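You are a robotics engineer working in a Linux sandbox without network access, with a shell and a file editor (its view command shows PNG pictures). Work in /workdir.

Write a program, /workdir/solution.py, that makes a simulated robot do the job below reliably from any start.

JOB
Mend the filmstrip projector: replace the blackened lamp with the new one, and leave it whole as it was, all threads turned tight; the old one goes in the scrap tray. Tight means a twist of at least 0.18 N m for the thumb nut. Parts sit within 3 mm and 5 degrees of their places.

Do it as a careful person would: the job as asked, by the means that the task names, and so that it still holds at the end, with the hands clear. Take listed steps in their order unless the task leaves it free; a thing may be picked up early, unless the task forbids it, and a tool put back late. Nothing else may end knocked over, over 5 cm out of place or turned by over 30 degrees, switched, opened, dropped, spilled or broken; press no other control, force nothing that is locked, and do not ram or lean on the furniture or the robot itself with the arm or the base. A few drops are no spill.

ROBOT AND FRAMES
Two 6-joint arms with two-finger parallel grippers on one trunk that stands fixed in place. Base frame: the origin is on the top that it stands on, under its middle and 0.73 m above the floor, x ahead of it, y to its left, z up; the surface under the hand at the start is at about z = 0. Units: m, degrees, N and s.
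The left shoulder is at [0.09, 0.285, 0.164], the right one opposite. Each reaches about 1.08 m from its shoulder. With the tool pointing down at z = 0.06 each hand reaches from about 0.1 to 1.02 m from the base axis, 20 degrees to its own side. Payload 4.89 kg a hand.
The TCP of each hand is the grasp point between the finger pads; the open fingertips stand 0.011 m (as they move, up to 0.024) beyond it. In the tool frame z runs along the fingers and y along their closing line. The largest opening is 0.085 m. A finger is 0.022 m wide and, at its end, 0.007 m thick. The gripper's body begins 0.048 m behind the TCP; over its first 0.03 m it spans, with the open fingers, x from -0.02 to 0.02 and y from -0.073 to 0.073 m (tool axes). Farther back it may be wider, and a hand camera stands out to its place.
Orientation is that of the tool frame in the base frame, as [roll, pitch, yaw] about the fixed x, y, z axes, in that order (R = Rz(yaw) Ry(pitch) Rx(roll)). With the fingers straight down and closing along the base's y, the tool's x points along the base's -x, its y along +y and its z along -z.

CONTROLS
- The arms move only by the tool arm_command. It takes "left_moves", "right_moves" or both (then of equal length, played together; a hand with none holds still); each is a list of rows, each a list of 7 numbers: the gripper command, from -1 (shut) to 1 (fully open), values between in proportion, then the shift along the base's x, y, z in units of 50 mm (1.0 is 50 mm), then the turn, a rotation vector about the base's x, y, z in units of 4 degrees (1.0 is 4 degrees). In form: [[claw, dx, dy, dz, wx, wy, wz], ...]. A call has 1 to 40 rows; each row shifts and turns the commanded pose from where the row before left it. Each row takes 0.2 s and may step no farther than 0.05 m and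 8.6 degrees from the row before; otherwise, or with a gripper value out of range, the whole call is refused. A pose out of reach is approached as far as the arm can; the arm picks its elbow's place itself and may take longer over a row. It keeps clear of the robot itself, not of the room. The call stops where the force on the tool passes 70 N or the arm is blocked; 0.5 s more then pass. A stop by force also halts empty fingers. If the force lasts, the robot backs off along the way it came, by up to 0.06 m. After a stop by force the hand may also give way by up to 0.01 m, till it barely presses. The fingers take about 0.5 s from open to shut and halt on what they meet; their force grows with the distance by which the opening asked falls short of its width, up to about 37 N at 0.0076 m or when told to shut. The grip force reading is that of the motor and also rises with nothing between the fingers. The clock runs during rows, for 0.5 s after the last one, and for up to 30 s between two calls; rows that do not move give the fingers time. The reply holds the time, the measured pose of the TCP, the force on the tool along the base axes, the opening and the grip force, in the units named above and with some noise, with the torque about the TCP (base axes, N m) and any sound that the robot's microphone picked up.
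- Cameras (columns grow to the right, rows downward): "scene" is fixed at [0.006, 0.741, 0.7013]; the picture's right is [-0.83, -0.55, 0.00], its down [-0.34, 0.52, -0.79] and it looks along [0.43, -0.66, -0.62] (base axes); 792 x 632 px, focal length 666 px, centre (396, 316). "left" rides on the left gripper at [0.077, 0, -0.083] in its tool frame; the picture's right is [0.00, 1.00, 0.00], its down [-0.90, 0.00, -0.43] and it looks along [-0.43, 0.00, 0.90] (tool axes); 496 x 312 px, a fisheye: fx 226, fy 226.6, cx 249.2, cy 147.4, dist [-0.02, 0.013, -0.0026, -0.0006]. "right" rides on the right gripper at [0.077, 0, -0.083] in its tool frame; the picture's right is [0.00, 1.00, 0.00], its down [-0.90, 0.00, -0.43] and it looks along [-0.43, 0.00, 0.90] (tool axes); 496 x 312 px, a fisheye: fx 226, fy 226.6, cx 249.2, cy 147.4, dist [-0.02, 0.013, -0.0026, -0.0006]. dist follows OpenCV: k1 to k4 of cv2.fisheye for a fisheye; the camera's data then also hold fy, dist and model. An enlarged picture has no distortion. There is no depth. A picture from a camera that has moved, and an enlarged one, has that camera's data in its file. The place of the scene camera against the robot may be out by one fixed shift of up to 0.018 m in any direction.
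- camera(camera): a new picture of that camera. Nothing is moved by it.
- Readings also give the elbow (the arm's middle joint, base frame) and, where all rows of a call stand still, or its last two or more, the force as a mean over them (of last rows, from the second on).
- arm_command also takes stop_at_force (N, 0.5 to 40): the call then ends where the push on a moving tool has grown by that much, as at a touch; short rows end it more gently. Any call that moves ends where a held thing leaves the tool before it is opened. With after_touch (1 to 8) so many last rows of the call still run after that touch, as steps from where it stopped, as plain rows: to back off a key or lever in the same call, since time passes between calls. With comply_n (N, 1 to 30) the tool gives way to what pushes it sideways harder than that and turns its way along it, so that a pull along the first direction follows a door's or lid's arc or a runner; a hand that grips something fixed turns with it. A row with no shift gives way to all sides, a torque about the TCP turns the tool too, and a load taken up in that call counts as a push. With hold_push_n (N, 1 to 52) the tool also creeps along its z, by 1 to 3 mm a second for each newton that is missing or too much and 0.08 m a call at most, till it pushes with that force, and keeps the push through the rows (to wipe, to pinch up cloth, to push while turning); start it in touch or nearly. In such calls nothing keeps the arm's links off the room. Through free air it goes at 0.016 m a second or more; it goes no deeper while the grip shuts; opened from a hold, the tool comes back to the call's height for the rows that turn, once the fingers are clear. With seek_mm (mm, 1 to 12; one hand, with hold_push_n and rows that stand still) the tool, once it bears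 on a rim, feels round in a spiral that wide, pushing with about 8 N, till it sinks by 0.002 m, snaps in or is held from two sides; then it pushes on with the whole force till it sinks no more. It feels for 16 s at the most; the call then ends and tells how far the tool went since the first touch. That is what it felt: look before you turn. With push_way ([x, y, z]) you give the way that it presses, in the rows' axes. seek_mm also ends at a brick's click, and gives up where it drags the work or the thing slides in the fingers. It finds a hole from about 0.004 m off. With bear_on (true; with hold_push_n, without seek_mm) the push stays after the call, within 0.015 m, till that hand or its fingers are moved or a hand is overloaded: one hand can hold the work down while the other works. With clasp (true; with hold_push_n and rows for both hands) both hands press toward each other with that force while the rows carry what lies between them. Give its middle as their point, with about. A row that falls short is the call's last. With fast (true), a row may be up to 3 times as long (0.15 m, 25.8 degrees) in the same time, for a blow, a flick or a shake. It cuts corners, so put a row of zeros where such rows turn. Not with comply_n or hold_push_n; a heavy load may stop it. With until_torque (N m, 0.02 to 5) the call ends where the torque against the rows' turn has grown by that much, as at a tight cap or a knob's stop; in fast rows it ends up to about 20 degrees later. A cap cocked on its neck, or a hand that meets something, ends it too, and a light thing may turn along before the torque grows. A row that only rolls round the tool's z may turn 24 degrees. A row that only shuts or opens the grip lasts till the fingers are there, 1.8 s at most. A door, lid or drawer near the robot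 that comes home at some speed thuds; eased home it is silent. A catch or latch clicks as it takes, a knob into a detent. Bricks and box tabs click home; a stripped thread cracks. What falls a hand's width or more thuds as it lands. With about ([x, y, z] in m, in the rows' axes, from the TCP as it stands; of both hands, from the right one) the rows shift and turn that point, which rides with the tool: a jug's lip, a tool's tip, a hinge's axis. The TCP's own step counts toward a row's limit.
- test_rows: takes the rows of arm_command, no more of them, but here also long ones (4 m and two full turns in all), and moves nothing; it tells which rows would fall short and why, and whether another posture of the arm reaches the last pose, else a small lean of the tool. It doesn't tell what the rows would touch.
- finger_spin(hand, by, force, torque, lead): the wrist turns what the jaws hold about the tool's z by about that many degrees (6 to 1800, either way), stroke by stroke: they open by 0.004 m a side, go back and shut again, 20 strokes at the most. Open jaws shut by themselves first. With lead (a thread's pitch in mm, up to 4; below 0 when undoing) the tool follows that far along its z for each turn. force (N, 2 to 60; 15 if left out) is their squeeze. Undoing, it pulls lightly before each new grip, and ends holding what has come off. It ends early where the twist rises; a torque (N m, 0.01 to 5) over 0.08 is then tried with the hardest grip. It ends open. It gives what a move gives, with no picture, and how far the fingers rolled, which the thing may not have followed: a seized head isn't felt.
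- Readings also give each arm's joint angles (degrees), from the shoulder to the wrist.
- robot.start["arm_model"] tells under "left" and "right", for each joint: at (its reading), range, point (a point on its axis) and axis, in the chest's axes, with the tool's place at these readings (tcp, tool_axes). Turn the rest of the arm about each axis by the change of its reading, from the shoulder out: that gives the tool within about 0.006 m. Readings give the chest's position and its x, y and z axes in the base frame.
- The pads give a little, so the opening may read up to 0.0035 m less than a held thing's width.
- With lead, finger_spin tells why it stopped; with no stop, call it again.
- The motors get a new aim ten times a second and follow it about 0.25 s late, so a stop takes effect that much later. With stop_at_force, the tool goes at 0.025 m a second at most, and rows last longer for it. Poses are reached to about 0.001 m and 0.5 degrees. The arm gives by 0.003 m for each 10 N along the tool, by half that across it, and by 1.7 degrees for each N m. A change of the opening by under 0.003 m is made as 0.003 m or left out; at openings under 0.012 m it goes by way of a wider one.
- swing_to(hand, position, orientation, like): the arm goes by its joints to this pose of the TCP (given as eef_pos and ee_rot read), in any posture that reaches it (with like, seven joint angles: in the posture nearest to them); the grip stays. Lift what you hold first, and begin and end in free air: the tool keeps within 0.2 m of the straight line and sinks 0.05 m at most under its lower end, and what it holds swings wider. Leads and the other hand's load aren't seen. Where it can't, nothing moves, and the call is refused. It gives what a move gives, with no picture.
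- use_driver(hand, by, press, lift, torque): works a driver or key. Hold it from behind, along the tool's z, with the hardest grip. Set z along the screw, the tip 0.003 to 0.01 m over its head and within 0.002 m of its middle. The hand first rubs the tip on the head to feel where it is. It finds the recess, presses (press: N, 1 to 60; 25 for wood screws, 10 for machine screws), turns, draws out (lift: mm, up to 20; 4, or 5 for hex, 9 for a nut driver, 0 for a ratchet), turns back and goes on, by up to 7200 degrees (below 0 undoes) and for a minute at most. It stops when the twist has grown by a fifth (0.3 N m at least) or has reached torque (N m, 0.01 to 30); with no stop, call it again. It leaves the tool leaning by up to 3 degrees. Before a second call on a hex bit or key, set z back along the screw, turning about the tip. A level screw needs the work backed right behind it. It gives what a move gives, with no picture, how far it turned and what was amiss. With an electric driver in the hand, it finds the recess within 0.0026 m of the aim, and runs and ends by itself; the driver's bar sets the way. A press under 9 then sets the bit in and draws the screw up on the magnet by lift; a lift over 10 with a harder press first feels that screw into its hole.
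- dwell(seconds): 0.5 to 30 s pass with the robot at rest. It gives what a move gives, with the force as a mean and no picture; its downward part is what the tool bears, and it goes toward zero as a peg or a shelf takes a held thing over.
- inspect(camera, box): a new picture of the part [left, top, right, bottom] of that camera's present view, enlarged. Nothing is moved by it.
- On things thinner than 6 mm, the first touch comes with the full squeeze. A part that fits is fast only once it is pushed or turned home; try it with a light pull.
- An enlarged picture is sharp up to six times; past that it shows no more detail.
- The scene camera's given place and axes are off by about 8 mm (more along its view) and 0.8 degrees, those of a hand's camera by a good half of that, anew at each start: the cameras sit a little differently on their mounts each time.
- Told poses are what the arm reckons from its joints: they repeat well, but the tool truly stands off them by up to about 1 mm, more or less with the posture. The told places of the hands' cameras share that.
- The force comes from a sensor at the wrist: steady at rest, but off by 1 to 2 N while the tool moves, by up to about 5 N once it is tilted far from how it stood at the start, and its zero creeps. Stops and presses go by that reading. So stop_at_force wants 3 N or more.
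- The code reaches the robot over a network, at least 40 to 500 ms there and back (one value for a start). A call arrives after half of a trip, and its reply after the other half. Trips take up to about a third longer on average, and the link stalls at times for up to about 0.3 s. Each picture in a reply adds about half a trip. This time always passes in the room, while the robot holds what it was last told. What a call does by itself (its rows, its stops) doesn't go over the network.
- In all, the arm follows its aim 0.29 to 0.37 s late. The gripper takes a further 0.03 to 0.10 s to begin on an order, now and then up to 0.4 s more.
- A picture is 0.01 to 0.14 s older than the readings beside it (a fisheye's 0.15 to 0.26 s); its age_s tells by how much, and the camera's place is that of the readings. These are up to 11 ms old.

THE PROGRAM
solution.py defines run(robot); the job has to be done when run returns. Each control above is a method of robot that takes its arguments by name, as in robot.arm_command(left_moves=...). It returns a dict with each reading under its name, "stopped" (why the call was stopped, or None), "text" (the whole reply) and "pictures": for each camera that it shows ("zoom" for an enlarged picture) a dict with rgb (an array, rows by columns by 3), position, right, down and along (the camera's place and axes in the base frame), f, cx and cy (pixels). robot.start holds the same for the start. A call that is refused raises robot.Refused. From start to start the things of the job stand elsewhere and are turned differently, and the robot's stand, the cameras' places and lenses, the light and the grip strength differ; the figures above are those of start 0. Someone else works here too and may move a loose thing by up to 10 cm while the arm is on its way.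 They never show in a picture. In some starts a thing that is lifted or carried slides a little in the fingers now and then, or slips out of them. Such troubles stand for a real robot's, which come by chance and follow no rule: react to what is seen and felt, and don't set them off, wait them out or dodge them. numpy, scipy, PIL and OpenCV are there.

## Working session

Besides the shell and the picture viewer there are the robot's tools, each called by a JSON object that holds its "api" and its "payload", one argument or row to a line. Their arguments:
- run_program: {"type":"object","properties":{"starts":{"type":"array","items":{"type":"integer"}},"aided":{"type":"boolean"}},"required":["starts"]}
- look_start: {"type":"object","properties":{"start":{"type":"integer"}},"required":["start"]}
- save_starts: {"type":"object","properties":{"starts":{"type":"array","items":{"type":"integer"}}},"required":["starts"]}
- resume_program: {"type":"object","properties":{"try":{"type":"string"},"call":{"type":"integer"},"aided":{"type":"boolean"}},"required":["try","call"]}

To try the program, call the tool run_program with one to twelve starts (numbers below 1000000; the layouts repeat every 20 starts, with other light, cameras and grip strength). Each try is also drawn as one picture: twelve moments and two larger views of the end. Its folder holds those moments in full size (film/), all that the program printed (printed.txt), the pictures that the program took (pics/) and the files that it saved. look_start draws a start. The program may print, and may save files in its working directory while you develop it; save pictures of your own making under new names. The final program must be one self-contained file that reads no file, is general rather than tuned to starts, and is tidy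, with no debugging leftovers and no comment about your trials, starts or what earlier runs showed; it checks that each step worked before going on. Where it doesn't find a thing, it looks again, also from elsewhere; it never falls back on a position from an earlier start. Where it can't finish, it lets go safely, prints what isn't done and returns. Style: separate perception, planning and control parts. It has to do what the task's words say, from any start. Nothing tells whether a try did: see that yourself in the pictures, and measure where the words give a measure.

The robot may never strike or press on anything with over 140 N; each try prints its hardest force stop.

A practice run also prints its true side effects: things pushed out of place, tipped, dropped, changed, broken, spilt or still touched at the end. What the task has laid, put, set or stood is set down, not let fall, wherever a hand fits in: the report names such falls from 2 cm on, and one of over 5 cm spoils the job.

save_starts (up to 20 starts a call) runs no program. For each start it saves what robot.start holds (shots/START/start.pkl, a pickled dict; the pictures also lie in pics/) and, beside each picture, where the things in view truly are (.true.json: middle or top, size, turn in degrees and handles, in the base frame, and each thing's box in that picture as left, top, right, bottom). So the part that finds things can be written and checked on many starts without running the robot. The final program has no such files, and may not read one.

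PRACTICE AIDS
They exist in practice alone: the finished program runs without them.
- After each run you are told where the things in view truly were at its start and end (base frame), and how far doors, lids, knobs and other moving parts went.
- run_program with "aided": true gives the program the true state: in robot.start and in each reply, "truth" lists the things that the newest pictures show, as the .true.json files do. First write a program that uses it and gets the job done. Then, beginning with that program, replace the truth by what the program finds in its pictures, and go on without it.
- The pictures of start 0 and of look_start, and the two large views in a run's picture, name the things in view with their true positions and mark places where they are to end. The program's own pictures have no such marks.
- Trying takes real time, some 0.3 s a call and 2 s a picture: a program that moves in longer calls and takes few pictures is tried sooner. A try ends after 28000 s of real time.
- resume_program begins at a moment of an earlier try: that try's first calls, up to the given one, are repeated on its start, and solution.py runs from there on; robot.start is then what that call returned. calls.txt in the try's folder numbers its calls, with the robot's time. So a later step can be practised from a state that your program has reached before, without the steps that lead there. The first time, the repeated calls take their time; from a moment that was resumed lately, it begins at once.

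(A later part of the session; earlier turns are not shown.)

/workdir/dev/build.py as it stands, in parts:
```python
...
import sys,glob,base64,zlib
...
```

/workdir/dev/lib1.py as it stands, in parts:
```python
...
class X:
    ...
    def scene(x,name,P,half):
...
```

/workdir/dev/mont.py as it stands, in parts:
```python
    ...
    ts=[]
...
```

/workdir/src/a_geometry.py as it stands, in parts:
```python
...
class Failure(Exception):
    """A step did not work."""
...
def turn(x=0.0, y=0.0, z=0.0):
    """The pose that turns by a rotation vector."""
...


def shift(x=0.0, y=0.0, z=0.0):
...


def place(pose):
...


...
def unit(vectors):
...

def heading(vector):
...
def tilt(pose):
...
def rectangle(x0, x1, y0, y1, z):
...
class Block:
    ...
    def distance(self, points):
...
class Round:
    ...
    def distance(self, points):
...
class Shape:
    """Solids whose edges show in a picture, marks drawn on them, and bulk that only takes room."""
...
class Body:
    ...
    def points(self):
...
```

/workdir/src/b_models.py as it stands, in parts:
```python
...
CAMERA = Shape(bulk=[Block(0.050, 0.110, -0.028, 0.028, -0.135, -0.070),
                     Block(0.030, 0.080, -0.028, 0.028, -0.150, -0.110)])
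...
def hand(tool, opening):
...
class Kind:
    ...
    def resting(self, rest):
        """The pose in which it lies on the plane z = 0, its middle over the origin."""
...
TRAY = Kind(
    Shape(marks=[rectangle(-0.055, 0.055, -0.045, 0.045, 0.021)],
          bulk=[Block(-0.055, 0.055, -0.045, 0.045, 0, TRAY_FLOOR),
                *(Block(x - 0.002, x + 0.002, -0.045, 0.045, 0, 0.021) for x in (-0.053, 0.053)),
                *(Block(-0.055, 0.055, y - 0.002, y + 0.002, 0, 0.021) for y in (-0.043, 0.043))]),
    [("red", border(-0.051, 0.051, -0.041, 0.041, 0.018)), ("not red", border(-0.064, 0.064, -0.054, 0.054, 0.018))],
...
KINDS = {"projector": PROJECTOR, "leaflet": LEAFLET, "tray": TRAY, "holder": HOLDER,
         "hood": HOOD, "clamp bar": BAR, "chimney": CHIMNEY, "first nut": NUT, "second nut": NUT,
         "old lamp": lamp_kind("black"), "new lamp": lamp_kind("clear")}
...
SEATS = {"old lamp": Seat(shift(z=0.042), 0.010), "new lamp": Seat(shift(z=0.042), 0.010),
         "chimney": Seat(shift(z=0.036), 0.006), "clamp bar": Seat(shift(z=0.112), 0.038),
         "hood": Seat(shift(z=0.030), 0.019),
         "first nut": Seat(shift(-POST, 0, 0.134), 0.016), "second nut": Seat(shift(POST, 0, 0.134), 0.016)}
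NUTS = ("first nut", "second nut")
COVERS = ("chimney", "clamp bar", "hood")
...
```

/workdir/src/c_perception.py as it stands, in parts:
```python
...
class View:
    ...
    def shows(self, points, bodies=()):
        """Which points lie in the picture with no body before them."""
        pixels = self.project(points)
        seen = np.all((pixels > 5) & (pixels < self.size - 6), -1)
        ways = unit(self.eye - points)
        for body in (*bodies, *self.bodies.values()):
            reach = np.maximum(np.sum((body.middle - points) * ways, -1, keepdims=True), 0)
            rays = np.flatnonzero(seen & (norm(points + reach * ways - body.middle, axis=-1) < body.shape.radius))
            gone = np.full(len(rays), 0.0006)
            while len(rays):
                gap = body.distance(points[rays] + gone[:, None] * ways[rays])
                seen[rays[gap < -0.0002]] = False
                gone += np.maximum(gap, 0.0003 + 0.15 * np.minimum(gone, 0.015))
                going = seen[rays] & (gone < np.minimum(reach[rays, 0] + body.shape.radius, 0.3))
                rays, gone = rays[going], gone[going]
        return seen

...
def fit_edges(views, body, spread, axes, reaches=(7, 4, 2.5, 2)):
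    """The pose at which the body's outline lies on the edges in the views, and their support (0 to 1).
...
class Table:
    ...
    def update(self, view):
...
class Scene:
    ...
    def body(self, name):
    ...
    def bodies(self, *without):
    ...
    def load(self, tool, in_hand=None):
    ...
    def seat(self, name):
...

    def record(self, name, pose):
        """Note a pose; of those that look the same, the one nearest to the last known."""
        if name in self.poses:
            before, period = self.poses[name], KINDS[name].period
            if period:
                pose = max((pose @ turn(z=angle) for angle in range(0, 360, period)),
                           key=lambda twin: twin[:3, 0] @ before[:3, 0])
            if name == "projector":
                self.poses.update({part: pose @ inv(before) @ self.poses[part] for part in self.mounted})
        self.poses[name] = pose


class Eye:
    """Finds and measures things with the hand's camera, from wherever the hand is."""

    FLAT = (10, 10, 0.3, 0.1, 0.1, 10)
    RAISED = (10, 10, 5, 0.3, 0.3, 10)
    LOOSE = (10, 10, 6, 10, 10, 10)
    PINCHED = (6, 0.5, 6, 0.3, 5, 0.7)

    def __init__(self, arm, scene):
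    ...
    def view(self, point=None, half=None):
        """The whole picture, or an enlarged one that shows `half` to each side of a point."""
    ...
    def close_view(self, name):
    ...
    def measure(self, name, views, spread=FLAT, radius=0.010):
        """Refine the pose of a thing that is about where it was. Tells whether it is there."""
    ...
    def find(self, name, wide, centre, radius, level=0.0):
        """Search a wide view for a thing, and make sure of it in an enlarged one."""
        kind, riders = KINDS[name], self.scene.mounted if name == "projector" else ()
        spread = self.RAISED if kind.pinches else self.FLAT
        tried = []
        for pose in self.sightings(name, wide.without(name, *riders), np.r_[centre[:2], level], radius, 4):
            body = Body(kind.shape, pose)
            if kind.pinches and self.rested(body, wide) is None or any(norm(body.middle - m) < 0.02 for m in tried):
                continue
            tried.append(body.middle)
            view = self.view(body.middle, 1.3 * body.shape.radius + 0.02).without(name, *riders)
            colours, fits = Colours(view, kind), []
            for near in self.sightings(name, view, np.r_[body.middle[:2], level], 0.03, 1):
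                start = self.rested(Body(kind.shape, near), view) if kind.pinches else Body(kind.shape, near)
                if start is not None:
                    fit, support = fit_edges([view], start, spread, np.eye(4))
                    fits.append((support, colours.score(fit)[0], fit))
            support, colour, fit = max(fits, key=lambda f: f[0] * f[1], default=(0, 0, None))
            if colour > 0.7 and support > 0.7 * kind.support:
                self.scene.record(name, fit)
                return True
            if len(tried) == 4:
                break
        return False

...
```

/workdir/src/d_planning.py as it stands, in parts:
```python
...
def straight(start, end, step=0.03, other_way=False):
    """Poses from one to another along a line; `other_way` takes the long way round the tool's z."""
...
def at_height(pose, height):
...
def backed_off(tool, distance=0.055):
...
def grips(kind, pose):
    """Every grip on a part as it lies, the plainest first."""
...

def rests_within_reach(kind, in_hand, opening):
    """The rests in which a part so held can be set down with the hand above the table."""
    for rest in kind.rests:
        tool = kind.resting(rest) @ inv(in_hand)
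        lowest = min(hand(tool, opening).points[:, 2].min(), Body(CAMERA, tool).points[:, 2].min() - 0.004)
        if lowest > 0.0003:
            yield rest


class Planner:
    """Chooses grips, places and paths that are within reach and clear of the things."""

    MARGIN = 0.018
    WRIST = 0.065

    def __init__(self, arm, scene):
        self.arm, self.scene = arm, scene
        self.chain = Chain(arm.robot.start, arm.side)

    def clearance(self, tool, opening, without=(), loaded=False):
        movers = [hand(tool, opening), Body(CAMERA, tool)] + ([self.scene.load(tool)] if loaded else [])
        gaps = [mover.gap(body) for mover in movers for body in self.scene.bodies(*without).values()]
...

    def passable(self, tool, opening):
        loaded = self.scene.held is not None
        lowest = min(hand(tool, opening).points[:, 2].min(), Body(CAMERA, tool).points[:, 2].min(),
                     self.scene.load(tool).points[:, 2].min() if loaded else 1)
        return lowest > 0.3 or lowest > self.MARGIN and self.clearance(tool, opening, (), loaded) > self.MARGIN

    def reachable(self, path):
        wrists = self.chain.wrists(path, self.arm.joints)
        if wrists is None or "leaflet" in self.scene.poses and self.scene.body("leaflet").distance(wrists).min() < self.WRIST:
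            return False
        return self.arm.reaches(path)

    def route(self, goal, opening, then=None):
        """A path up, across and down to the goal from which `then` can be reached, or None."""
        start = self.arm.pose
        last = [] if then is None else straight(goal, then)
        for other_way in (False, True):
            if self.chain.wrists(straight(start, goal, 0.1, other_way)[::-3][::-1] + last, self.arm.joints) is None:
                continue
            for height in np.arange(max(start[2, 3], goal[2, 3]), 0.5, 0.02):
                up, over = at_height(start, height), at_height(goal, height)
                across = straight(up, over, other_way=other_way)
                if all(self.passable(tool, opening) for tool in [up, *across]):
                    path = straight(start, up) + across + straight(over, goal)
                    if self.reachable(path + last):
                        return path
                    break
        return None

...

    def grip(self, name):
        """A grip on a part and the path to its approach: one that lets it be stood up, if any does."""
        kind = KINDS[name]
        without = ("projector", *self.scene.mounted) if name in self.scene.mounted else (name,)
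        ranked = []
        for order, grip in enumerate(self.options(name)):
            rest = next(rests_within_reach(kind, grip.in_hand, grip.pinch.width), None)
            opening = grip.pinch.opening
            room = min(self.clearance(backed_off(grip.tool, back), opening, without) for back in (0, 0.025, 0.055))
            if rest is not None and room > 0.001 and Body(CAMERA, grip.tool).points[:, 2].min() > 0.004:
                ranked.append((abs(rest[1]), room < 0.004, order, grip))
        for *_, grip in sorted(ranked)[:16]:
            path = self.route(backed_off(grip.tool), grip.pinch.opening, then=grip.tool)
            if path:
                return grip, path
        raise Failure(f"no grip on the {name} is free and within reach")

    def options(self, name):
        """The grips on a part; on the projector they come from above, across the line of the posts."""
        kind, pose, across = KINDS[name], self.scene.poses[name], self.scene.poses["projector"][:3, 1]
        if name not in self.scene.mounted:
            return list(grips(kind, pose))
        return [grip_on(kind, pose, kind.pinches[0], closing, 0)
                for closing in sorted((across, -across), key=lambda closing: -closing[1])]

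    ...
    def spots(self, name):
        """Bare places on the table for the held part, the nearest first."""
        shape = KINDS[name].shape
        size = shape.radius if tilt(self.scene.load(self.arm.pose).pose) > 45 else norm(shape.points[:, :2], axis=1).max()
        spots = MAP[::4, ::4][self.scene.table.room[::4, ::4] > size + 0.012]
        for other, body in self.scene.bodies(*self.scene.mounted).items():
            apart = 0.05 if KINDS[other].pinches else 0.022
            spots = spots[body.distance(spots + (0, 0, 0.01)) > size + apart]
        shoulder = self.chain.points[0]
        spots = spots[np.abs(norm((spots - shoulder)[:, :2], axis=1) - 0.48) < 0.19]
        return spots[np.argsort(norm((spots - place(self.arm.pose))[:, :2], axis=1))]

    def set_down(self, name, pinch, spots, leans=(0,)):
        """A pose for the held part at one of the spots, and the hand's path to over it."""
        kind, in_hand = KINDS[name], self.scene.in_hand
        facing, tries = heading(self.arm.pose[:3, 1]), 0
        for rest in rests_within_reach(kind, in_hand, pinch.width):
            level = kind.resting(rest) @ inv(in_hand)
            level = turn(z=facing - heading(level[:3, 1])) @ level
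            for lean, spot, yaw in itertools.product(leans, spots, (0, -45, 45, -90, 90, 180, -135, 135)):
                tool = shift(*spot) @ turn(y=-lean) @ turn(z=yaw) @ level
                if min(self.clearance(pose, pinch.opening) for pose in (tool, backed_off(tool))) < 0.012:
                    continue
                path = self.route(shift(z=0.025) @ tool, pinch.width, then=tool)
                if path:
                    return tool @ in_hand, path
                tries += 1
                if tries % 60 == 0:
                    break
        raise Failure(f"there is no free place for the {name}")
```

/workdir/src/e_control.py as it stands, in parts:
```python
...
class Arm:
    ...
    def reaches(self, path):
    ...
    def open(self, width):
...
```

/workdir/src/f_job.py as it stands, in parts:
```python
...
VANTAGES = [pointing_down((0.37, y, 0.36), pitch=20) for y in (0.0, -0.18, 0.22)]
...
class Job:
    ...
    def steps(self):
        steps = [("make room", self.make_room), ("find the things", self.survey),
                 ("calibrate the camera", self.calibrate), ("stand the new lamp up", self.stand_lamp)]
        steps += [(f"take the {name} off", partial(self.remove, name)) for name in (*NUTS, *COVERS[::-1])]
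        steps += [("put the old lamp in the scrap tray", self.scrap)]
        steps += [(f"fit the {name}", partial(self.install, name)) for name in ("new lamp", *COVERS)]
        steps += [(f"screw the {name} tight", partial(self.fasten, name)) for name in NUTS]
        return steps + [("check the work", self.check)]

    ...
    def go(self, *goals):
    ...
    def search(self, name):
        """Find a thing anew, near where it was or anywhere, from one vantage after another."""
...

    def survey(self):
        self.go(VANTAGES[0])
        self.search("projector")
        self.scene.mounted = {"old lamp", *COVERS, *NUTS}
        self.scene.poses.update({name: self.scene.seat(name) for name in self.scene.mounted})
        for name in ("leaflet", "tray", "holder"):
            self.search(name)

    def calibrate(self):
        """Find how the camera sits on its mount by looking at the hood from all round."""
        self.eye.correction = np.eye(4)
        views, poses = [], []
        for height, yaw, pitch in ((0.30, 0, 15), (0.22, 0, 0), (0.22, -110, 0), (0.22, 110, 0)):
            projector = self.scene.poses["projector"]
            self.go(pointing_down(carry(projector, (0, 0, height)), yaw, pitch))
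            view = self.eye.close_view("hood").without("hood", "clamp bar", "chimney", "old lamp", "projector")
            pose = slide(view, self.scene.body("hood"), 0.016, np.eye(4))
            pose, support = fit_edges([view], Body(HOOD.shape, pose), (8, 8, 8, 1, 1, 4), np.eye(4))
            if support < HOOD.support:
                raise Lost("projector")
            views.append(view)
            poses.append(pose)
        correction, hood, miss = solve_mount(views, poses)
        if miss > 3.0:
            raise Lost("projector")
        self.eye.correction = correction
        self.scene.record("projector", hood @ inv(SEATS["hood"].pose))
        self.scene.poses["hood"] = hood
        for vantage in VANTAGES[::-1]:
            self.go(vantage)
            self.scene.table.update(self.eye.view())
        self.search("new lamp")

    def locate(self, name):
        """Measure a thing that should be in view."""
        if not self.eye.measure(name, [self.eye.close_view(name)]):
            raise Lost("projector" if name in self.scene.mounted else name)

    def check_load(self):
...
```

```bash
cd /workdir && cut -c1-230 runs/014_start2/log.txt | head -90
```

```text
== 0 make room after call 0 cpu 1
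1 arm 1.7 r [0.5517, -0.1, 0.4203] [180.0, -0.1, -180.0] F [-0.2, 0.0, -0.2] w 0.0851 
2 arm 4.7 r [0.5004, -0.4309, 0.4495] [179.9, -0.1, -180.0] F [-0.9, -0.2, 0.6] w 0.0851 
3 arm 6.0 l [0.494, 0.2662, 0.4202] [180.0, 0.1, 180.0] F [-0.3, -0.7, -0.6] w 0.0851 
== 1 find the things after call 3 cpu 1
5 arm 10.1 l [0.3695, 0.0, 0.3597] [-179.8, -20.1, 179.8] F [-0.1, -0.5, -0.9] w 0.0851 
   find projector False [(7, 0.16), (8, 0.16), (9, 0.05), (10, 0.04)]  3.9s
12 arm 18.0 l [0.3704, -0.1794, 0.3599] [179.9, -20.0, -179.7] F [-0.4, -0.7, -0.6] w 0.0851 
   find projector True [(14, 0.36)] ('(329.9 119.4 0.0) yaw -0.5 tilt 0.0', 'ERR [-0.6 -0.6  0. ] true yaw -90.0 tilt 0') 2.2s
16 arm 23.3 l [0.3694, 0.0, 0.3602] [-179.8, -20.1, 179.8] F [-0.3, -0.3, -0.6] w 0.0851 
   find leaflet True [(18, 0.41)] ('(479.8 157.0 0.9) yaw -7.6 tilt 26.8', 'ERR [-29.2  -1.   -0.4] true yaw -98.0 tilt 0') 1.2s
   find tray True [(20, 0.5)] ('(440.1 -179.1 0.0) yaw 118.8 tilt 0.0', 'ERR [ 0.1 -6.1 -1. ] true yaw -61.0 tilt 0') 0.2s
   find holder True [(22, 0.66)] ('(292.0 -188.2 -0.0) yaw 66.4 tilt 0.0', 'ERR [-2.  -3.2 -0. ] true yaw -113.0 tilt 0') 0.2s
== 2 calibrate the camera after call 22 cpu 9
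24 arm 29.1 l [0.3305, 0.1194, 0.3002] [179.7, -15.0, -179.9] F [-0.2, -0.2, -0.1] w 0.0851 
27 arm 31.9 l [0.3295, 0.1196, 0.2199] [-179.9, 0.1, -180.0] F [0.0, -0.3, 0.6] w 0.0851 
30 arm 36.7 l [0.3296, 0.1195, 0.2196] [-179.9, 0.2, 70.2] F [-0.1, 0.0, 0.1] w 0.0851 
33 arm 44.4 l [0.3297, 0.1196, 0.2205] [179.7, -0.1, -70.3] F [-0.3, -0.5, 0.7] w 0.0851 
   mount [3.7 0.4 2.1] [-0.09 -0.13 -0.02] (330.3 119.8 30.1) yaw -0.2 tilt 0.0 rms 0.36 [0.88, 0.86, 0.81, 0.83]
36 arm 50.0 l [0.3705, 0.2205, 0.3598] [-179.9, -20.2, 180.0] F [-0.5, -0.4, -0.3] w 0.0851 
39 arm 54.6 l [0.3703, -0.1805, 0.3599] [179.9, -20.1, -180.0] F [-0.5, -0.2, -1.0] w 0.0851 
42 arm 57.9 l [0.3699, 0.0002, 0.36] [-180.0, -19.7, -180.0] F [-0.5, -0.7, -0.8] w 0.0851 
   find new lamp True [(45, 0.67)] ('(265.0 -127.2 22.3) yaw -30.1 tilt 90.0', 'ERR [-0.2  0.3 -0.7] true yaw 153.0 tilt 90') 0.3s
47 arm 63.0 l [0.2921, -0.1423, 0.1325] [-179.9, -0.1, -180.0] F [0.6, 0.2, 0.7] w 0.0851 
   measure 48 holder True sup 0.62 (293.9 -184.8 -0.1) yaw 66.4 tilt 0.0 moved [ 1.9  3.3 -0.1] ERR [-0.1  0.2 -0.1] true yaw -113.0 tilt 0 0.1s
   measure 49 new lamp True sup 0.64 (264.9 -127.1 22.8) yaw -30.3 tilt 88.2 moved [-0.   0.   0.5] ERR [-0.3  0.3  0.8] true yaw 153.0 tilt 90 0.1s
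51 arm 67.7 l [0.2919, -0.1426, 0.133] [-180.0, -0.2, -90.1] F [-0.3, -0.6, -0.3] w 0.0851 
   measure 52 holder True sup 0.86 (293.8 -184.9 -0.2) yaw 66.4 tilt 0.0 moved [-0.1 -0.1 -0.2] ERR [-0.2  0.1 -0.2] true yaw -113.0 tilt 0 0.1s
   measure 53 new lamp True sup 0.58 (265.1 -127.1 22.1) yaw -30.5 tilt 88.1 moved [ 0.2  0.1 -0.7] ERR [-0.2  0.2  0.1] true yaw 153.0 tilt 90 0.1s
== 3 stand the new lamp up after call 53 cpu 10
55 arm 70.0 l [0.2919, -0.1426, 0.133] [-180.0, -0.2, -90.1] F [-0.1, -0.4, -0.2] w 0.0783 
56 arm 72.2 l [0.2908, -0.1418, 0.1332] [-178.3, 0.2, -120.1] F [-0.7, -0.8, 0.8] w 0.0783 
58 arm 73.9 l [0.2895, -0.1414, 0.0886] [-177.9, 0.0, -120.6] F [-0.3, -0.4, 0.5] w 0.0783 
   measure 59 new lamp True sup 0.65 (265.2 -127.2 22.2) yaw -30.9 tilt 88.1 moved [ 0.1 -0.2  0. ] ERR [-0.2 -0.1  0.2] true yaw 153.0 tilt 90 0.1s
60 arm 75.5 l [0.2904, -0.1429, 0.0688] [-178.3, 0.2, -121.1] F [-0.2, -0.3, 0.8] w 0.0783 
61 arm 78.0 l [0.291, -0.1426, 0.0342] [-178.1, -0.5, -121.1] F [0.1, -0.2, 0.9] w 0.0783 {'stop_at_force': 6}
62 arm 80.0 l [0.291, -0.1426, 0.0343] [-178.2, -0.5, -121.1] F [0.0, -0.4, 0.6] w 0.0619 
63 arm 82.0 l [0.2907, -0.1423, 0.0634] [-178.1, -0.5, -121.1] F [-0.2, -0.5, -0.2] w 0.0619 
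   load 64 new lamp True sup 0.70 moved [ 0.  -0.  -0.2] [-0.1 -1.8  0.5] ERR [ 0.1 -1.   0.6] true yaw -105.0 tilt 90 0.1s
66 arm 84.1 l [0.3287, -0.096, 0.064] [-179.8, -1.8, -121.1] F [-0.4, -0.1, 0.0] w 0.0619 
68 arm 85.6 l [0.3282, -0.0952, 0.0484] [-179.8, -1.8, -121.1] F [-0.5, -0.6, 0.0] w 0.0619 
   load 69 new lamp True sup 0.68 moved [ 0.1 -0.  -0.1] [-0.1 -1.   0.2] ERR [ 0.4 -0.7  0.4] true yaw 4.0 tilt 92 0.1s
70 arm 87.2 l [0.3284, -0.0953, 0.0354] [179.8, -2.7, -120.6] F [0.2, -0.4, 0.0] w 0.0619 
71 arm 88.8 l [0.3287, -0.0958, 0.0248] [-179.8, -2.9, -120.6] F [0.0, -0.7, 0.5] w 0.0619 {'stop_at_force': 4} stopped in row 5 (left hand): the force on the tool changed by as much as was asked; the commanded pose now lies on th
72 arm 90.2 l [0.3287, -0.0957, 0.0248] [-179.8, -2.9, -120.6] F [0.0, -0.4, 0.0] w 0.0779 
73 arm 92.5 l [0.3297, -0.0933, 0.0798] [-179.8, -2.9, -120.6] F [0.0, -0.1, 0.1] w 0.0779 
   measure 74 new lamp True sup 0.56 (304.6 -75.5 12.3) yaw -30.3 tilt 89.9 moved [ 2.7  4.7 -0. ] ERR [ 0.4 -0.2 -0.7] true yaw 60.0 tilt 90 0.1s
76 arm 94.6 l [0.3298, -0.0933, 0.0797] [-179.8, -2.9, -121.1] F [-0.2, 0.0, -0.4] w 0.0388 
77 arm 102.8 l [0.3393, -0.0966, 0.1027] [179.8, 0.0, -30.1] F [-0.5, -0.3, -0.3] w 0.0388 
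79 arm 104.3 l [0.3407, -0.0961, 0.0825] [179.8, 0.0, -30.1] F [-0.8, -0.4, 0.1] w 0.0388 
   measure 80 new lamp True sup 0.53 (304.4 -75.6 12.3) yaw -29.4 tilt 89.9 moved [-0.2 -0.1  0. ] ERR [ 0.4  0.1 -0.7] true yaw 60.0 tilt 90 0.1s
81 arm 106.1 l [0.3399, -0.0952, 0.0619] [-179.6, 0.2, -29.6] F [-0.2, -0.1, 0.8] w 0.0388 
82 arm 108.6 l [0.34, -0.0966, 0.0282] [-179.8, -0.2, -29.6] F [0.1, -0.1, 0.3] w 0.0388 {'stop_at_force': 6}
83 arm 110.0 l [0.3401, -0.0966, 0.0283] [179.8, 0.0, -29.6] F [0.0, -0.7, 0.7] w 0.0247 
84 arm 111.9 l [0.34, -0.0964, 0.0579] [179.8, 0.1, -29.6] F [-0.3, -0.4, -0.3] w 0.0247 
   load 85 new lamp True sup 0.58 moved [-0.4  0.   0.6] [0.  0.2 0.1] ERR [-0.2  0.1 -0.9] true yaw 60.0 tilt 90 0.1s
86 test left hand would fall short: row 9, 10, 11, 12, 13, 14, 15, 16, 17, 18, 19 (row 9: the arm would meet the other arm; short by 0.006 m and 5.0 degrees; no clear posture reaches the last pose from here)
87 test left hand would fall short: row 9, 10, 11, 12, 13, 14, 15, 16, 17, 18, 19 (row 9: the arm would meet the other arm; short by 0.005 m and 4.0 degrees; no clear posture reaches the last pose from here)
88 test left hand would fall short: row 9, 10, 11, 12, 13, 14, 15, 16, 17, 18, 19 (row 9: the arm would meet the other arm; short by 0.004 m and 4.0 degrees; no clear posture reaches the last pose from here)
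89 test left hand would fall short: row 9, 10, 11, 12, 13, 14, 15, 16, 17, 18, 19 (row 9: the arm would meet the other arm; short by 0.007 m and 6.0 degrees; no clear posture reaches the last pose from here)
90 test left hand would fall short: row 9, 10, 11, 12, 13, 14, 15, 16, 17, 18, 19 (row 9: the arm would meet the other arm; short by 0.006 m and 5.0 degrees; no clear posture reaches the last pose from here)
91 test left hand would fall short: row 9, 10, 11, 12, 13, 14, 15, 16, 17, 18, 19 (row 9: the arm would meet the other arm; short by 0.005 m and 4.0 degrees; no clear posture reaches the last pose from here; it does with the too
92 test left hand would fall short: row 9, 10, 11, 12, 13, 14, 15, 16, 17, 18, 19 (row 9: the arm would meet the other arm; short by 0.005 m and 4.0 degrees; no clear posture reaches the last pose from here; it does with the too
93 test left hand would fall short: row 9, 10, 11, 12, 13, 14, 15, 16 (row 9: the arm would meet the robot's body; short by 0.003 m and 2.0 degrees; no clear posture reaches the last pose from here; it does with the tool turned 
94 test left hand would fall short: row 10, 11, 12, 13, 14, 15, 16 (row 10: the arm would meet the robot's body; short by 0.011 m and 6.0 degrees; no clear posture reaches the last pose from here; it does with the tool turned by
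95 test left hand would fall short: row 9, 10, 11, 12, 13, 14, 15, 16 (row 9: the arm would meet the robot's body; short by 0.005 m and 3.0 degrees; another posture of the arm reaches the last pose)
96 test left hand would fall short: row 9, 10, 11, 12, 13, 14, 15, 16, 17, 18, 19 (row 9: the arm would meet the other arm; short by 0.01 m and 7.0 degrees; no clear posture reaches the last pose from here)
97 test left hand would fall short: row 14 (row 14: the arm would meet the other arm; short by 0.013 m and 8.0 degrees; no clear posture reaches the last pose from here; it does with the tool turned by [-4.0, 14.0, 0.0] degrees 
98 test left hand would fall short: row 9, 10, 11, 12, 13, 14, 15, 16 (row 9: the arm would meet the robot's body; short by 0.006 m and 3.0 degrees; another posture of the arm reaches the last pose)
99 test left hand would fall short: row 9, 10, 11, 12, 13, 14, 15, 16, 17, 18, 19 (row 9: the arm would meet the other arm; short by 0.009 m and 7.0 degrees; no clear posture reaches the last pose from here)
   slow set_down 2.4s
101 arm 117.8 l [0.3532, -0.1017, 0.0779] [-179.8, -0.1, -29.6] F [0.0, 0.3, 0.2] w 0.0247 
103 arm 119.3 l [0.353, -0.1015, 0.0539] [179.8, 0.2, -29.6] F [-0.3, -0.4, -0.2] w 0.0247 
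   load 104 new lamp True sup 0.63 moved [ 0.3  0.  -0.6] [ 0.   0.5 -0.1] ERR [-0.5 -0.1 -0.2] true yaw 60.0 tilt 90 0.1s
105 arm 120.9 l [0.3542, -0.1012, 0.0402] [-179.7, 1.0, -29.6] F [-0.8, -0.4, -0.4] w 0.0247 
106 arm 122.7 l [0.354, -0.101, 0.0285] [-179.8, 0.8, -29.6] F [0.1, -0.8, 0.9] w 0.0247 {'stop_at_force': 4} stopped in row 6 (left hand): the force on the tool changed by as much as was asked; the commanded pose now lies on the 
107 arm 124.0 l [0.3541, -0.1009, 0.0285] [179.8, 1.1, -29.6] F [-0.2, -0.3, 0.3] w 0.0391 
108 arm 126.4 l [0.3541, -0.1015, 0.0839] [179.8, 1.1, -29.6] F [-0.8, -0.1, 0.1] w 0.0391 
   measure 109 new lamp False sup 0.28 (307.9 -90.1 12.3) yaw -29.2 tilt 90.3 moved [-9.9 -9.7 -0. ] ERR [-3.1  1.8 -0.9] true yaw -119.0 tilt 90 0.1s
!! FAIL Lost the new lamp could not be seen in place ['stand_lamp', 'park', 'put_down', 'locate']
110 arm 128.0 l [0.3541, -0.1015, 0.0838] [179.8, 1.1, -29.6] F [-0.7, 0.0, 0.0] w 0.0513 
111 arm 130.4 l [0.3556, -0.102, 0.139] [179.8, 1.1, -29.6] F [-0.2, 0.1, 0.0] w 0.0513 
113 arm 138.9 l [0.3688, 0.0007, 0.3593] [-180.0, -20.3, -179.8] F [-0.5, -0.5, -0.6] w 0.0513 
   find new lamp True [(116, 0.57)] ('(311.8 -91.9 13.0) yaw -29.3 tilt 90.0', 'ERR [ 0.8 -0.1  0. ] true yaw -119.0 tilt 90') 0.2s
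118 arm 143.4 l [0.3397, -0.1075, 0.1234] [-180.0, -0.1, -179.8] F [-0.3, -0.8, 0.2] w 0.0513 
   measure 119 tray True sup 0.45 (443.9 -175.1 0.0) yaw 118.9 tilt 0.0 moved [ 3.9  4.  -0. ] ERR [ 3.9 -2.1 -1. ] true yaw -61.0 tilt 0 0.0s
   measure 120 holder True sup 0.61 (293.7 -184.7 -0.2) yaw 66.4 tilt 0.0 moved [-0.1  0.3  0. ] ERR [-0.3  0.3 -0.2] true yaw -113.0 tilt 0 0.0s
   measure 121 new lamp True sup 0.66 (311.5 -91.9 12.5) yaw -29.6 tilt 88.4 moved [-0.3  0.  -0.4] ERR [ 0.4 -0.2  0.4] true yaw -119.0 tilt 90 0.1s
123 arm 148.2 l [0.3385, -0.1073, 0.1235] [179.9, 0.2, -90.3] F [-0.2, -0.4, 0.4] w 0.0513 
   measure 124 tray True sup 0.57 (441.2 -173.6 0.0) yaw 118.7 tilt 0.0 moved [-2.8  1.5  0. ] ERR [ 1.2 -0.6 -1. ] true yaw -61.0 tilt 0 0.0s
```

```bash
cd /workdir && python dev/mont.py 014 4 400 'o007*' 'o014*' 'o018*' 'o020*' 'o119*' 'o124*' 'o053*' 'o109*'
```

```text
(no output)
```

View /workdir/pics/a.png

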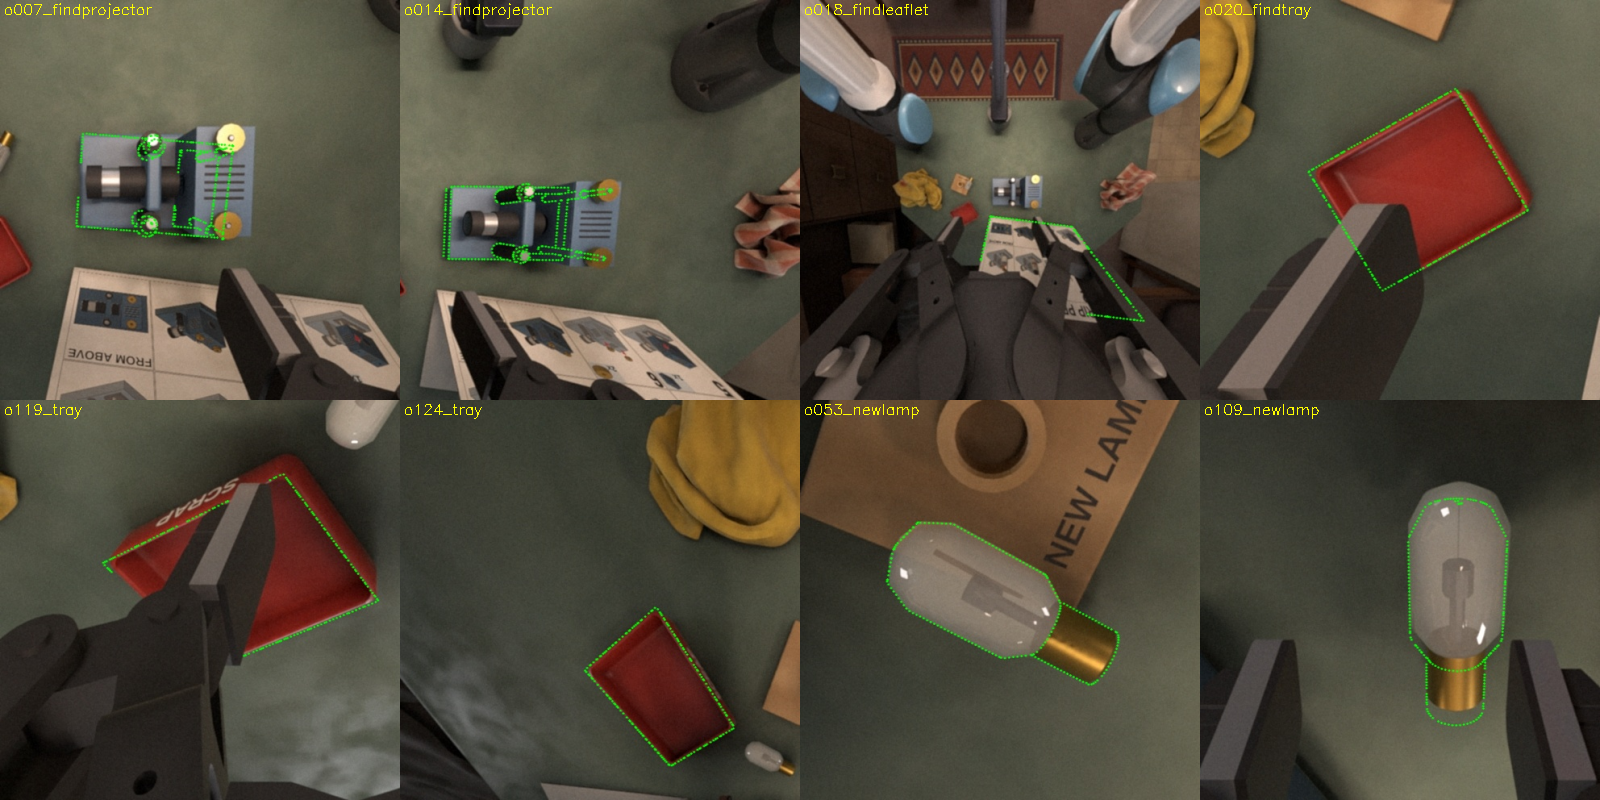

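```bash
cd /workdir && cat > dev/ed.py <<'EOF'
def sub(f,a,b):
    import glob
    f=glob.glob(f'/workdir/src/{f}_*.py')[0] if len(f)==1 else f
    s=open(f).read(); assert s.count(a)==1,(f,a,s.count(a)); open(f,'w').write(s.replace(a,b))
def between(f,a,b,new):
    import glob
    f=glob.glob(f'/workdir/src/{f}_*.py')[0] if len(f)==1 else f
    s=open(f).read(); assert s.count(a)==1,(f,a,s.count(a)); i=s.index(a); j=s.index(b,i+1) if b else len(s)
    open(f,'w').write(s[:i]+new+s[j:])
EOF
python - <<'EOF'
exec(open('dev/ed.py').read())
sub('c','''(gone < np.minimum(reach[rays, 0] + body.shape.radius, 0.3))''','''(gone < np.minimum(reach[rays, 0] + body.shape.radius, lengths[rays]))''')
sub('c','''        ways = unit(self.eye - points)
''','''        ways, lengths = unit(self.eye - points), norm(self.eye - points, axis=-1)
''')
sub('b','''Shape(marks=[rectangle(-0.055, 0.055, -0.045, 0.045, 0.021)],''','''Shape(marks=[rectangle(-0.055, 0.055, -0.045, 0.045, z) for z in (0.001, 0.020)],''')
sub('b','''-0.045, 0.045, 0, 0.021) for x''','''-0.045, 0.045, 0, 0.020) for x''')
sub('b','''y + 0.002, 0, 0.021) for y''','''y + 0.002, 0, 0.020) for y''')
sub('c','''                if start is not None:
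                    fit, support = fit_edges([view], start, spread, np.eye(4))
''','''                if start is not None:
                    view.bodies.update({part: Body(KINDS[part].shape, near @ SEATS[part].pose) for part in riders})
                    fit, support = fit_edges([view], start, self.RAISED if riders else spread, np.eye(4))
''')
between('d','def rests_within_reach','class Planner','''def rests_within_reach(kind, in_hand, opening):
    """The rests in which a part so held can be set down with the hand above the table."""
    for rest in kind.rests:
        tool = kind.resting(rest) @ inv(in_hand)
        if tool[2, 2] < -0.45 and lowest(tool, opening) > 0.0003:
            yield rest


def lowest(tool, opening):
    return min(hand(tool, opening).points[:, 2].min(), Body(CAMERA, tool).points[:, 2].min() - 0.004)


def thinned(spots, apart):
    kept = []
    for spot in spots:
        if all(norm(spot - other) > apart for other in kept):
            kept.append(spot)
            yield spot


''')
between('d','    def passable','    def route','''    def passable(self, tool, opening):
        loaded = self.scene.held is not None
        height = min(lowest(tool, opening), self.scene.load(tool).points[:, 2].min() if loaded else 1)
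        return height > 0.3 or height > self.MARGIN and self.clearance(tool, opening, (), loaded) > self.MARGIN

    def reachable(self, path):
        wrists = self.chain.wrists(path, self.arm.joints)
        if wrists is None:
            return False
        gaps = [wrists[:, 2], *(body.distance(wrists) for body in self.scene.bodies().values())]
        return np.min(gaps) > self.WRIST and self.arm.reaches(path)

''')
between('d','    def grip(self','    def options','''    def room(self, name, grip):
        """How far the open hand stays from other things on its way to a grip."""
        without = ("projector", *self.scene.mounted) if name in self.scene.mounted else (name,)
        return min(self.clearance(backed_off(grip.tool, back), grip.pinch.opening, without) for back in (0, 0.025, 0.055))

    def grip(self, name):
        """A grip on a part and the path to its approach: one that lets it be stood up, if any does."""
        ranked = []
        for order, grip in enumerate(self.options(name)):
            rest = next(rests_within_reach(KINDS[name], grip.in_hand, grip.pinch.width), None)
            room = self.room(name, grip) if rest and lowest(grip.tool, grip.pinch.width) > 0 else 0
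            if room > 0.001:
                ranked.append((abs(rest[1]), room < 0.004, order, grip))
        for *_, grip in sorted(ranked)[:16]:
            path = self.route(backed_off(grip.tool), grip.pinch.opening, then=grip.tool)
            if path:
                return grip, path
        raise Failure(f"no grip on the {name} is free and within reach")

    def leads_on(self, name, pose):
        """Whether a part laid down so could be taken again in a way that brings it nearer to standing."""
        kind = KINDS[name]
        for grip in grips(kind, pose):
            rest = next(rests_within_reach(kind, grip.in_hand, grip.pinch.width), None)
            if rest and abs(rest[1]) < tilt(pose) - 45 and self.room(name, grip) > 0.015:
                over = at_height(grip.tool, 0.3)
                for other_way in (False, True):
                    path = straight(self.arm.pose, over, 0.1, other_way) + straight(over, grip.tool, 0.1)
                    if self.reachable(path):
                        return True
        return False

''')
between('d','    def set_down','\0' and None,'''    def placings(self, name, pinch, rest, spots, leans):
        """Poses of the tool that bring the held part to a rest at the spots, with room round the hand."""
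        level = KINDS[name].resting(rest) @ inv(self.scene.in_hand)
        level = turn(z=heading(self.arm.pose[:3, 1]) - heading(level[:3, 1])) @ level
        for lean, spot, yaw in itertools.product(leans, spots, (0, -45, 45, -90, 90, -135, 135, 180)):
            tool = shift(*spot) @ turn(y=-lean) @ turn(z=yaw) @ level
            if min(self.clearance(pose, pinch.opening) for pose in (tool, backed_off(tool))) > 0.012:
                yield tool

    def set_down(self, name, pinch, spots, leans=(0,)):
        """A pose for the held part at one of the spots, and the hand's path to over it."""
        in_hand = self.scene.in_hand
        for rest in rests_within_reach(KINDS[name], in_hand, pinch.width):
            for tool in itertools.islice(self.placings(name, pinch, rest, spots, leans), 120):
                if rest == (0, 0) or self.leads_on(name, tool @ in_hand):
                    path = self.route(shift(z=0.025) @ tool, pinch.width, then=tool)
                    if path:
                        return tool @ in_hand, path
        raise Failure(f"there is no free place for the {name}")
''')
sub('d','''        return spots[np.argsort(norm((spots - place(self.arm.pose))[:, :2], axis=1))]
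''','''        spots = spots[np.argsort(norm((spots - place(self.arm.pose))[:, :2], axis=1))]
        return list(itertools.islice(thinned(spots, 0.04), 30))
''')
sub('f','''        self.search("projector")
        self.scene.mounted = {"old lamp", *COVERS, *NUTS}
        self.scene.poses.update({name: self.scene.seat(name) for name in self.scene.mounted})
''','''        self.scene.mounted = {"old lamp", *COVERS, *NUTS}
        self.search("projector")
''')
between('c','    def record','class Eye','''    def record(self, name, pose):
        """Note a pose; of those that look the same, the one nearest to the last known."""
        before, period = self.poses.get(name), KINDS[name].period
        if before is not None and period:
            pose = max((pose @ turn(z=angle) for angle in range(0, 360, period)),
                       key=lambda twin: twin[:3, 0] @ before[:3, 0])
        if name == "projector":
            for part in self.mounted:
                self.poses[part] = pose @ (SEATS[part].pose if before is None else inv(before) @ self.poses[part])
        self.poses[name] = pose


''')
sub('f','''    def locate(self, name):
        """Measure a thing that should be in view."""
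        if not self.eye.measure(name, [self.eye.close_view(name)]):
''','''    def locate(self, name):
        """Measure a thing that should be in view; one that lies on its side may have rolled."""
        radius = 0.022 if tilt(self.scene.poses[name]) > 45 else 0.010
        if not self.eye.measure(name, [self.eye.close_view(name)], radius=radius):
''')
sub('f','''        self.scene.record("projector", hood @ inv(SEATS["hood"].pose))
        self.scene.poses["hood"] = hood
        for vantage in VANTAGES[::-1]:
            self.go(vantage)
            self.scene.table.update(self.eye.view())
        self.search("new lamp")
''','''        self.scene.poses.update({name: hood @ inv(SEATS["hood"].pose) @ SEATS[name].pose for name in self.scene.mounted})
        self.scene.poses["projector"] = hood @ inv(SEATS["hood"].pose)

    def survey(self):
        self.go(VANTAGES[1])
        for name in ("tray", "holder", "new lamp"):
            self.search(name)
        for vantage in VANTAGES[::-1]:
            self.go(vantage)
            self.scene.table.update(self.eye.view())
''')
sub('f','''    def survey(self):
        self.go(VANTAGES[0])
''','''    def find_projector(self):
''')
sub('f','''        for name in ("leaflet", "tray", "holder"):
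            self.search(name)
''','''        self.search("leaflet")
''')
sub('f','''("find the things", self.survey),
                 ("calibrate the camera", self.calibrate), ("stand the new lamp up", self.stand_lamp)]''','''("find the projector", self.find_projector),
                 ("calibrate the camera", self.calibrate), ("find the other things", self.survey),
                 ("stand the new lamp up", self.stand_lamp)]''')
sub('f','''        self.go(VANTAGES[1])
        for name in ("tray", "holder", "new lamp"):
            self.search(name)
        for vantage in VANTAGES[::-1]:
            self.go(vantage)
            self.scene.table.update(self.eye.view())
''','''        for vantage in VANTAGES[::-1]:
            self.go(vantage)
            self.scene.table.update(self.eye.view())
        for name in ("tray", "holder", "new lamp"):
            self.search(name)
''')
EOF
sed -n '/def survey/,/def locate/p' src/f_job.py; python dev/build.py dbg
```

```text
    def survey(self):
        for vantage in VANTAGES[::-1]:
            self.go(vantage)
            self.scene.table.update(self.eye.view())
        for name in ("tray", "holder", "new lamp"):
            self.search(name)

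    def locate(self, name):
```

```bash
cd /workdir && python - <<'EOF'
exec(open('dev/ed.py').read())
sub('f','''        for vantage in VANTAGES[::-1]:
            self.go(vantage)
            self.scene.table.update(self.eye.view())
        for name in ("tray", "holder", "new lamp"):
            self.search(name)
''','''        for name in ("tray", "holder", "new lamp"):
            self.search(name)
        for vantage in (VANTAGES[2], *VANTAGES[:2]):
            self.go(vantage)
            self.scene.table.update(self.eye.view())
''')
EOF
python dev/build.py dbg
```

```text
(no output)
```

{"api": "run_program", "payload": {
  "starts": [2],
  "aided": true
}}

```text
start 2: the program ran to its end; ended at 211 s after 174 calls; force stops 0; side effects: none; picture: runs/015_start2/film.png
truly, at the start (base frame, m): filmstrip projector middle [0.33, 0.065, 0.075], turned -90.0 degrees; lamp hood middle [0.33, 0.12, 0.082], turned -90.0 degrees; new lamp middle [0.292, -0.143, 0.023], turned 153.0 degrees; thumb nut middle [0.288, 0.12, 0.141], turned -90.0 degrees; thumb nut middle [0.372, 0.12, 0.141], turned -90.0 degrees; scrap tray top [0.44, -0.173, 0.004], turned -61.0 degrees; projector leaflet middle [0.576, 0.149, 0.133], turned -98.0 degrees; scrap tray middle [0.44, -0.173, 0.011], turned -61.0 degrees; lamp holder middle [0.294, -0.185, 0.011], turned -113.0 degrees
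truly, at the end (base frame, m): filmstrip projector middle [0.33, 0.065, 0.075], turned -90.0 degrees; lamp hood middle [0.33, 0.12, 0.082], turned -90.0 degrees; new lamp middle [0.214, -0.094, 0.031], turned 131.0 degrees; thumb nut middle [0.288, 0.12, 0.141], turned -90.0 degrees; thumb nut middle [0.372, 0.12, 0.141], turned -90.0 degrees; scrap tray top [0.44, -0.173, 0.004], turned -61.0 degrees; projector leaflet middle [0.576, 0.149, 0.133], turned -98.0 degrees
Trying to stand the new lamp up: the new lamp could not be seen in place.
Trying to take the first nut off: the new lamp could not be seen in place.
Trying to take the first nut off: the new lamp was not found.
Trying to take the first nut off: the new lamp was not found.
Trying to take the first nut off: the new lamp was not found.
Trying to take the first nut off: the new lamp was not found.
Not done: take the first nut off; take the second nut off; take the hood off; take the clamp bar off; take the chimney off; put the old lamp in the scrap tray; fit the new lamp; fit the chimney; fit the clamp bar; fit the hood; screw the first nut tight; screw the second nut tight; check the work
```

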